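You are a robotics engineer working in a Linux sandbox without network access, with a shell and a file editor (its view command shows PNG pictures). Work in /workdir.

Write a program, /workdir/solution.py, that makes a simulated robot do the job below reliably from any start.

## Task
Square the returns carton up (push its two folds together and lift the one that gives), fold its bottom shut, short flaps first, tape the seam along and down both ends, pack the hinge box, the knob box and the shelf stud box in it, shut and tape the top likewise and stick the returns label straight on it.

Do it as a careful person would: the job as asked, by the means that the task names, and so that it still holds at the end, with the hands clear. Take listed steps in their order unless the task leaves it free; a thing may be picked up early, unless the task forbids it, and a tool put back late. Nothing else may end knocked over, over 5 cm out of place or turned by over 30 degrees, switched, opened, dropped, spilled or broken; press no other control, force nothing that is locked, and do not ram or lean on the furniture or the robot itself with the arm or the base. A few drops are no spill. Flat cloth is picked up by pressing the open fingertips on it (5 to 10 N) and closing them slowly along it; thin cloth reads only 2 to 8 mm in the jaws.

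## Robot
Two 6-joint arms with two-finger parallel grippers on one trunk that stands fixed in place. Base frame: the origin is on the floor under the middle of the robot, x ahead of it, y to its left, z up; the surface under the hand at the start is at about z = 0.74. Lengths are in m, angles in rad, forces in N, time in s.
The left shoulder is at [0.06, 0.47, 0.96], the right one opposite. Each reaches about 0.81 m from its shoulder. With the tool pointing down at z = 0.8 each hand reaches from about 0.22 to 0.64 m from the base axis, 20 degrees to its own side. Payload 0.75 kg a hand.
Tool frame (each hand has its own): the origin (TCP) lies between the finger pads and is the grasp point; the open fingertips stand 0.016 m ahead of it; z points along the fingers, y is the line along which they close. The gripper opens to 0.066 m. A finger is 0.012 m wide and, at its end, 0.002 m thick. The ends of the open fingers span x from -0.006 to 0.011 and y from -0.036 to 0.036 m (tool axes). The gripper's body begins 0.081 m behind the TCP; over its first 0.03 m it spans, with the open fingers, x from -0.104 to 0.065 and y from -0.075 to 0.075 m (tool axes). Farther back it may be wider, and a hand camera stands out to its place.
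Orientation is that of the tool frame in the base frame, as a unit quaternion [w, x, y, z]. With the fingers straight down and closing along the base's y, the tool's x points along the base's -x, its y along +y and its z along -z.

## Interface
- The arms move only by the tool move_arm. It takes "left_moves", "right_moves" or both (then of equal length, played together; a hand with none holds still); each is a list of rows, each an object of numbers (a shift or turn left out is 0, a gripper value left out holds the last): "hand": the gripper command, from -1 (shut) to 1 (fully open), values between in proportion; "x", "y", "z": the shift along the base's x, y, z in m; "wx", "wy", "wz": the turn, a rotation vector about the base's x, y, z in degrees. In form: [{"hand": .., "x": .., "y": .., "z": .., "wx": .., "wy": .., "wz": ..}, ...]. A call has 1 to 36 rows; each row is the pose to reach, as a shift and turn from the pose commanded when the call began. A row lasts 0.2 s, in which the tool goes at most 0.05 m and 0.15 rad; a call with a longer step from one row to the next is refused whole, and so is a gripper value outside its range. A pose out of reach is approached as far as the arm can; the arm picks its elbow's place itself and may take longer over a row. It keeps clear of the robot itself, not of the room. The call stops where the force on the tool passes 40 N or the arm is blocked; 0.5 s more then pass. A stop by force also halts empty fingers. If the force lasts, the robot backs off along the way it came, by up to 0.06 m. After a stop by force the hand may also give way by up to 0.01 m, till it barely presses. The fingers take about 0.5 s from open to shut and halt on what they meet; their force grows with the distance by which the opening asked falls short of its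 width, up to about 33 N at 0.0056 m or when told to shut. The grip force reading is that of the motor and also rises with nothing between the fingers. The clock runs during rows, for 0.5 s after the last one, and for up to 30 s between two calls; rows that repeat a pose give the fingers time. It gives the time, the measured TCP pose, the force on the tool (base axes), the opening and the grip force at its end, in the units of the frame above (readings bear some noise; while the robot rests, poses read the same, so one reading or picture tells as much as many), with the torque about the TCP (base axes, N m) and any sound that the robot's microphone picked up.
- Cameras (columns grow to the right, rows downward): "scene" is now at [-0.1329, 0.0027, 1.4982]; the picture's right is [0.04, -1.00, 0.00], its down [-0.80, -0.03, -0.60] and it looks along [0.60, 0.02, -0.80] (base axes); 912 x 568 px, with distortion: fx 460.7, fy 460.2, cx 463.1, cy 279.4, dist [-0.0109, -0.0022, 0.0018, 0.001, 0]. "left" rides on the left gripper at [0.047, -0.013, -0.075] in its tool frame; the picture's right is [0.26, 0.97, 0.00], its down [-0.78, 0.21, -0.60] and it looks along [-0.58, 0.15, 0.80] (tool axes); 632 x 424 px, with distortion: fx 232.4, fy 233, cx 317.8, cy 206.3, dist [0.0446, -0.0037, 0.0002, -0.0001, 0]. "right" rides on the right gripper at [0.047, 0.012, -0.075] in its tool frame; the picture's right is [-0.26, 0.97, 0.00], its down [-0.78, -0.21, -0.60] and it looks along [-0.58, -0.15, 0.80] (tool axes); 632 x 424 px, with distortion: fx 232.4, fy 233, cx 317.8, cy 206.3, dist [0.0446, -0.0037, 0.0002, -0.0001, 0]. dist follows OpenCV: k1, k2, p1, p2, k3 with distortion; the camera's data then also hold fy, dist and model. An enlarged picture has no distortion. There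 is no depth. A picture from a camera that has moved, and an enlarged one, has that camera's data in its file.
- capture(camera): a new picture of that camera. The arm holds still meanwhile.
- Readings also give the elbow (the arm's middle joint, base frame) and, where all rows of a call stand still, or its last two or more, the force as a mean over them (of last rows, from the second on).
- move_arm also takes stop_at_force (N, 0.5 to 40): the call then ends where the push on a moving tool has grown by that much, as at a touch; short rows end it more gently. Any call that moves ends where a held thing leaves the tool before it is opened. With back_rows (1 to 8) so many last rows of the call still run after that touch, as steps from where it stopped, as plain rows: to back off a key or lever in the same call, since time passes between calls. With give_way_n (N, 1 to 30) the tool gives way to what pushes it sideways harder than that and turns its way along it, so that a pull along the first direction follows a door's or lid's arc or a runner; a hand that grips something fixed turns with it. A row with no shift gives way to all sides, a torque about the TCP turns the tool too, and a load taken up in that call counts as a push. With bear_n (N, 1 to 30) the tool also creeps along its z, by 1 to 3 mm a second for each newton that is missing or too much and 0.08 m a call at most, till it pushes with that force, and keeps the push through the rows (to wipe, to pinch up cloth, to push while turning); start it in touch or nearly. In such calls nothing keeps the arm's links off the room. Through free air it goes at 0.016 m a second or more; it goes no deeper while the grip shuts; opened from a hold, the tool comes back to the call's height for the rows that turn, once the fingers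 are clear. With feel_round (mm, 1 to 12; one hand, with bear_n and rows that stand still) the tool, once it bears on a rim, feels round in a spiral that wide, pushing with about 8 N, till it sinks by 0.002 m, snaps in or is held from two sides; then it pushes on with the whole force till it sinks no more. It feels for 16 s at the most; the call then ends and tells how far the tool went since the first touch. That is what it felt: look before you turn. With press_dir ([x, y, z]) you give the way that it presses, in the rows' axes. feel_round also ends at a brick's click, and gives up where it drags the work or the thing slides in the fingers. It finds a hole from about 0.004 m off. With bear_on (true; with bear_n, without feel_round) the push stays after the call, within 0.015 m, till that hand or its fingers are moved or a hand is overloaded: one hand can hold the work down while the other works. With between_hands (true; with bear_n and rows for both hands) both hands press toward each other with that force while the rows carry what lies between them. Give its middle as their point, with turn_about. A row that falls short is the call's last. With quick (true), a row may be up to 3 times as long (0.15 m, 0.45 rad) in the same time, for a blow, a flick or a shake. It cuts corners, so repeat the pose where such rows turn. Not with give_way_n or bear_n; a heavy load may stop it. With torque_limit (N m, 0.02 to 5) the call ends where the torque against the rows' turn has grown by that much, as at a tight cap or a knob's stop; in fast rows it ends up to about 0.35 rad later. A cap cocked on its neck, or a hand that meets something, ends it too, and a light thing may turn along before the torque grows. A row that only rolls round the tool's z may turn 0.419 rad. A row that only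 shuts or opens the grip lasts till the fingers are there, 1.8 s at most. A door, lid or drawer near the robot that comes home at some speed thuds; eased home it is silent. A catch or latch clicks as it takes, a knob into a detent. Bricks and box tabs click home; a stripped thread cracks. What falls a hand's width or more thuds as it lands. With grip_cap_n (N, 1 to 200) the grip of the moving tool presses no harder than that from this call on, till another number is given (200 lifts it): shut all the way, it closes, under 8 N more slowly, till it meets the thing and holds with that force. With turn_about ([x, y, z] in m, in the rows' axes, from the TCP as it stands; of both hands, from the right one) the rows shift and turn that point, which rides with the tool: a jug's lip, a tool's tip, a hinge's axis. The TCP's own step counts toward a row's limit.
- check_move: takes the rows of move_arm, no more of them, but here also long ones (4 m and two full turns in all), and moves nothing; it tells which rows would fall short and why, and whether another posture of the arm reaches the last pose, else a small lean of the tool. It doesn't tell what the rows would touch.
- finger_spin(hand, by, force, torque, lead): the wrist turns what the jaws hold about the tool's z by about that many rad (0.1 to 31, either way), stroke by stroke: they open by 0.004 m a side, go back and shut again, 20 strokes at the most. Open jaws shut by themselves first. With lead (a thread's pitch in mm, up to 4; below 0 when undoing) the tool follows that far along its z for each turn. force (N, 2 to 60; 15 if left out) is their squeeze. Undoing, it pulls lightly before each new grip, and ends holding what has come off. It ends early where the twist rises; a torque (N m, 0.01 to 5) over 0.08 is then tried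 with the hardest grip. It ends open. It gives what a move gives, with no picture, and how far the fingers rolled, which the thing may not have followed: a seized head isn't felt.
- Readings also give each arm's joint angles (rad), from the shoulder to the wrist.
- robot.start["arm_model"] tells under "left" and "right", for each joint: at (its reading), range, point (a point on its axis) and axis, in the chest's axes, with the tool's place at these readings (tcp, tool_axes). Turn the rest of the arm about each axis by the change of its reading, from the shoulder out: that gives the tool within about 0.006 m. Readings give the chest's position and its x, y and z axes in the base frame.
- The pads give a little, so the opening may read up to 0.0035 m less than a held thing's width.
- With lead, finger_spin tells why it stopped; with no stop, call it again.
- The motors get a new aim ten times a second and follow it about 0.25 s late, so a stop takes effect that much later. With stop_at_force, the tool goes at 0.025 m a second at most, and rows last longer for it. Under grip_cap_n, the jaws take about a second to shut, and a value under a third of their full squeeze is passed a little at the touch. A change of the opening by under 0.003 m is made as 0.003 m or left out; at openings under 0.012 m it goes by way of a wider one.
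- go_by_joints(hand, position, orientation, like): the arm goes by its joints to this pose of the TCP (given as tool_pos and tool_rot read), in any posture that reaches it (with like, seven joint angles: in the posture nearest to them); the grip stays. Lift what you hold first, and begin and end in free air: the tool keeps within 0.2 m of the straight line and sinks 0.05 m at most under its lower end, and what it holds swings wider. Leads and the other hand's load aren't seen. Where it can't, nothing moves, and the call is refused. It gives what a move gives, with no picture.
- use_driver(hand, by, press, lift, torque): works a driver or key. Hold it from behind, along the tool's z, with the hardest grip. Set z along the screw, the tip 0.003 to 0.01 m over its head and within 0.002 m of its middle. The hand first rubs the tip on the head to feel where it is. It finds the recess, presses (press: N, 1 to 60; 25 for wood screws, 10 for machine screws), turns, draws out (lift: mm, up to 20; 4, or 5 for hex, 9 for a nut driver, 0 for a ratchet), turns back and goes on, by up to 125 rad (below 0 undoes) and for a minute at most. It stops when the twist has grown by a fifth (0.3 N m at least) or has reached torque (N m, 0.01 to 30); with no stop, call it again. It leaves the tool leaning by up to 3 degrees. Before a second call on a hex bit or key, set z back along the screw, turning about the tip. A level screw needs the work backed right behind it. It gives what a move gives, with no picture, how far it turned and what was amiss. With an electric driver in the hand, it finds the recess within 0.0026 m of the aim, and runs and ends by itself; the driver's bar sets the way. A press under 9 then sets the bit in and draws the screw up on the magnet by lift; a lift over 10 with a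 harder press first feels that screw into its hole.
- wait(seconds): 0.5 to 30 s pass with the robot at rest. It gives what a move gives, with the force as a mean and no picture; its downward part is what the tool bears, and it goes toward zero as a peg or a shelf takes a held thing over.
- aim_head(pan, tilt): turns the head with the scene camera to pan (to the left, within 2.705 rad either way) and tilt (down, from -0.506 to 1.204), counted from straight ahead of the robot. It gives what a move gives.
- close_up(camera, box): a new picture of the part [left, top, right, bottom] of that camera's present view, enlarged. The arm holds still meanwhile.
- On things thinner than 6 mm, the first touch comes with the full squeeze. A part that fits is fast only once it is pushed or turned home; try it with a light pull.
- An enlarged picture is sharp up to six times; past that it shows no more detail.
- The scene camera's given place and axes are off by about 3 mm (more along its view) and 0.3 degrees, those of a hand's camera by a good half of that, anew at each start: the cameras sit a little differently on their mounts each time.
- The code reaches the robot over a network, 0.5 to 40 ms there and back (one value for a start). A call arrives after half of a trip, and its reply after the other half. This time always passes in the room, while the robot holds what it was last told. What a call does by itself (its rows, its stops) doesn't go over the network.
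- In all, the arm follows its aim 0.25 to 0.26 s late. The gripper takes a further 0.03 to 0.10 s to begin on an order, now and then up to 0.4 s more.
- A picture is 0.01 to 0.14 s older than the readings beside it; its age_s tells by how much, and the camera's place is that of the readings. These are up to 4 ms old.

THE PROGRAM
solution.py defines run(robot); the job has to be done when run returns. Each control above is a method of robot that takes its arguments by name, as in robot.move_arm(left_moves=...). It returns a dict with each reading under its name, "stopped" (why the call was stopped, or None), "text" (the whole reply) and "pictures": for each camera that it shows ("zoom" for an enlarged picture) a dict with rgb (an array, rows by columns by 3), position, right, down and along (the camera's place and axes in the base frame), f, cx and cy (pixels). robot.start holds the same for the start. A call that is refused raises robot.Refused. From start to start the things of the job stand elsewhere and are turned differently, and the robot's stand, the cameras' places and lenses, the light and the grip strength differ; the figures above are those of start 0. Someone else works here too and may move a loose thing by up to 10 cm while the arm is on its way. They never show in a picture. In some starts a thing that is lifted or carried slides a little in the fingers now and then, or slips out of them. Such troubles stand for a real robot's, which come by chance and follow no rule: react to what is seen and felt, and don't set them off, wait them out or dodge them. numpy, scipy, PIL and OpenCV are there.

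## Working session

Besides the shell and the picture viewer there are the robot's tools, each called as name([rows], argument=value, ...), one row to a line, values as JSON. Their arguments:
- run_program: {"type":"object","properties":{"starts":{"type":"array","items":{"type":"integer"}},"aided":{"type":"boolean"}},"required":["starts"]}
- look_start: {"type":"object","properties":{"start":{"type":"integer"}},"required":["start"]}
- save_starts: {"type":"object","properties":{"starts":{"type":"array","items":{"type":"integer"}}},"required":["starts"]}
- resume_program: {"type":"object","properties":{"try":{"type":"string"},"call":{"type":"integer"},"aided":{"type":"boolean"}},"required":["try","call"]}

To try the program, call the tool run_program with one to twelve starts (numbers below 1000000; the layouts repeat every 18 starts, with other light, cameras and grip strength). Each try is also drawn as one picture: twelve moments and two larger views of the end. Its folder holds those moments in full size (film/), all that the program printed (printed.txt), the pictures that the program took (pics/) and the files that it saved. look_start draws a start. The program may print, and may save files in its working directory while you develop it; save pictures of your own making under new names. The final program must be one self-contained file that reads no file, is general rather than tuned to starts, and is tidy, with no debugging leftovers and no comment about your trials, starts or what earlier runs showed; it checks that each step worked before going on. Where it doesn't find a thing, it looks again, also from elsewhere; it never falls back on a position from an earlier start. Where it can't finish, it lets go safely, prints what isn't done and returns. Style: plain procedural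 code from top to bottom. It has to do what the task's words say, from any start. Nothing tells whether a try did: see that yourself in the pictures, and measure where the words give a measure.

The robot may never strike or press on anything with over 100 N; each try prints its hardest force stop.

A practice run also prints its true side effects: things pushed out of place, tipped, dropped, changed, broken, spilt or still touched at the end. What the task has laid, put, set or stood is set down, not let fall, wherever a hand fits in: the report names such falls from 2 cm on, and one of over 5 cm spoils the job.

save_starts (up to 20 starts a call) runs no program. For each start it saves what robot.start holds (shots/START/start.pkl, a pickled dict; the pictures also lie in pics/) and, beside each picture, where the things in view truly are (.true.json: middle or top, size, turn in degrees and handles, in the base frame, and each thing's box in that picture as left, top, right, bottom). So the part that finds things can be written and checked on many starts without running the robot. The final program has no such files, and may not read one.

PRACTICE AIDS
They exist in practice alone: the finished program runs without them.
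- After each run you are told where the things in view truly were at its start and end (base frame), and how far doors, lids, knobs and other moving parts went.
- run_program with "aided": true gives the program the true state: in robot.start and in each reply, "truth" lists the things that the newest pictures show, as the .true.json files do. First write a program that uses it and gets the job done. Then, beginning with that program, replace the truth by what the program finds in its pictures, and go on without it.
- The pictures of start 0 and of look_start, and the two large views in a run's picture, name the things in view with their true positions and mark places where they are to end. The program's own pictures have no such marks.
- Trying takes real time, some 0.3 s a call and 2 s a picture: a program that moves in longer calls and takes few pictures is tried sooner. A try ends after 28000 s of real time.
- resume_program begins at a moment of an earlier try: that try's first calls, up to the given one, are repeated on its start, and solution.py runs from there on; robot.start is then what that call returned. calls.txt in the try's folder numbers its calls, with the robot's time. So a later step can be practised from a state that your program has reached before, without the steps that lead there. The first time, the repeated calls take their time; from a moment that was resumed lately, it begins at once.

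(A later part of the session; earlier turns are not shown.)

View /workdir/ends177.png

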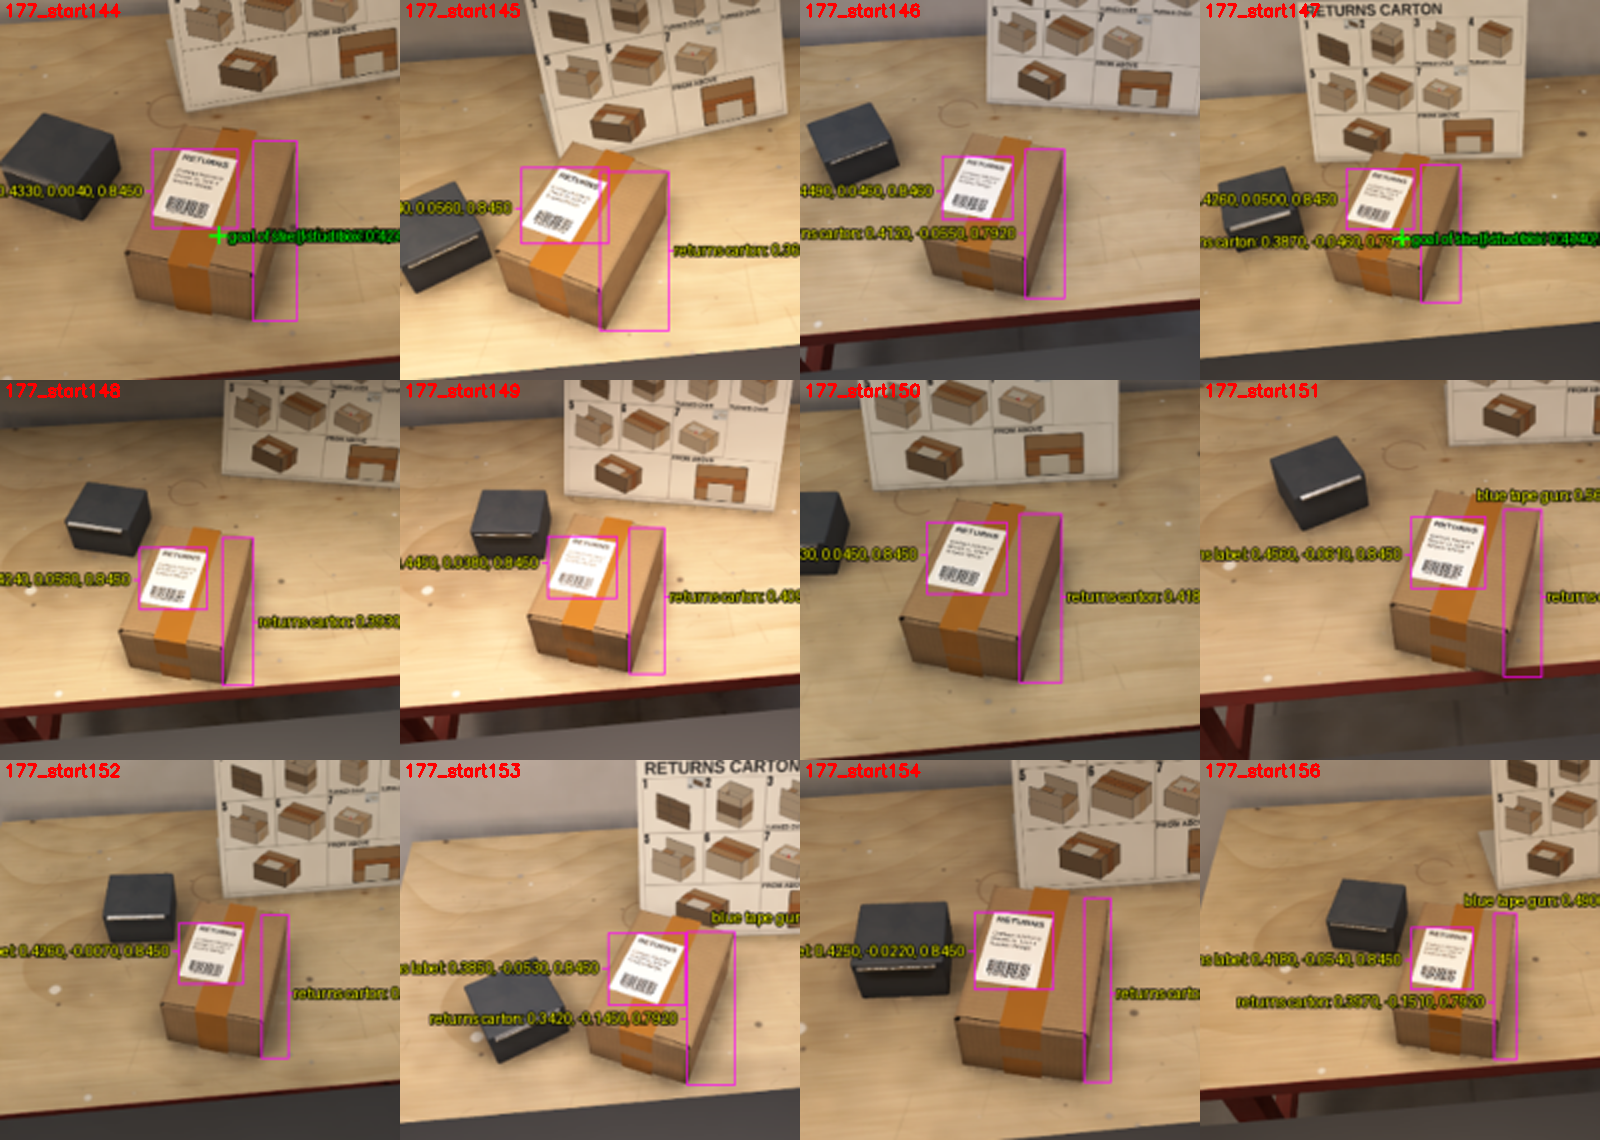

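```bash
cd /workdir && cmp solution.py dev/final_177.py && cmp solution.py runs/177_start156/solution.py && echo "identical to the tested build"; python3 -m py_compile solution.py && echo compiles; grep -n -E "^import|^from|^class |open\(|imwrite|imread|pickle|truth|time\.sleep|np\.(load|save)" solution.py; grep -n -i -E "\b(debug|todo|trial|run [0-9]+|start [0-9]+|layout)" solution.py; grep -n "print(" solution.py
```

```text
identical to the tested build
compiles
8:import cv2
9:import numpy as np
10:from scipy.optimize import least_squares, minimize
11:from scipy.spatial.transform import Rotation
284:                print('Going on, although', refusal)
1257:def footprint(yaw, half_long=HALF_LONG, half_wide=HALF_WIDE):
1266:            footprint(yaw, 0.18, 0.117), 0.06)
1271:    return [left], [right] + standing_up(BOTTOM, 48), footprint(yaw, 0.165, 0.07), 0.09
1276:    return (*zip(*pairs, *first_folds(BOTTOM, yaw), *deep_folds(BOTTOM, yaw)), footprint(yaw), 0.1)
1280:    disc = [point for yaw in range(0, 180, 30) for point in footprint(yaw, HALF_LONG + 0.01, HALF_WIDE + 0.008)]
1288:        return [holding_seam(Z * z, yaw, 0), backing(Z * z, yaw, 0.015)], poses, footprint(yaw) + list(gun), SETBACK[z]
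1301:    return (*zip(*flipping(BOTTOM, yaw, TOP, yaw)[:2]), footprint(yaw), 0.11)
1316:            [dabbing(spot + u * along, yaw) for along in (-0.04, 0.05)], footprint(yaw), 0.085, *label_ways())
1665:                          clearance(np.array(footprint(yaw, 0.06, 0.05)), blocks, spots))
1696:    side = at_height(centre, TABLE + 0.011) - unit(by) * np.dot(footprint(yaw, length / 2, width / 2), unit(by)).max()
1713:    body = footprint(yaw, BOXES[name][1] / 2, BOXES[name][2] / 2) + centre * FLAT
2561:            print('Trying again, because', trouble)
2611:        print('The carton is packed, taped and labelled.')
2613:        print('Stopped, because %s. Not done: %s.' % (trouble, ', '.join(what for what, _ in steps)))
2617:            print('The hands are not at rest, because', trouble)
```

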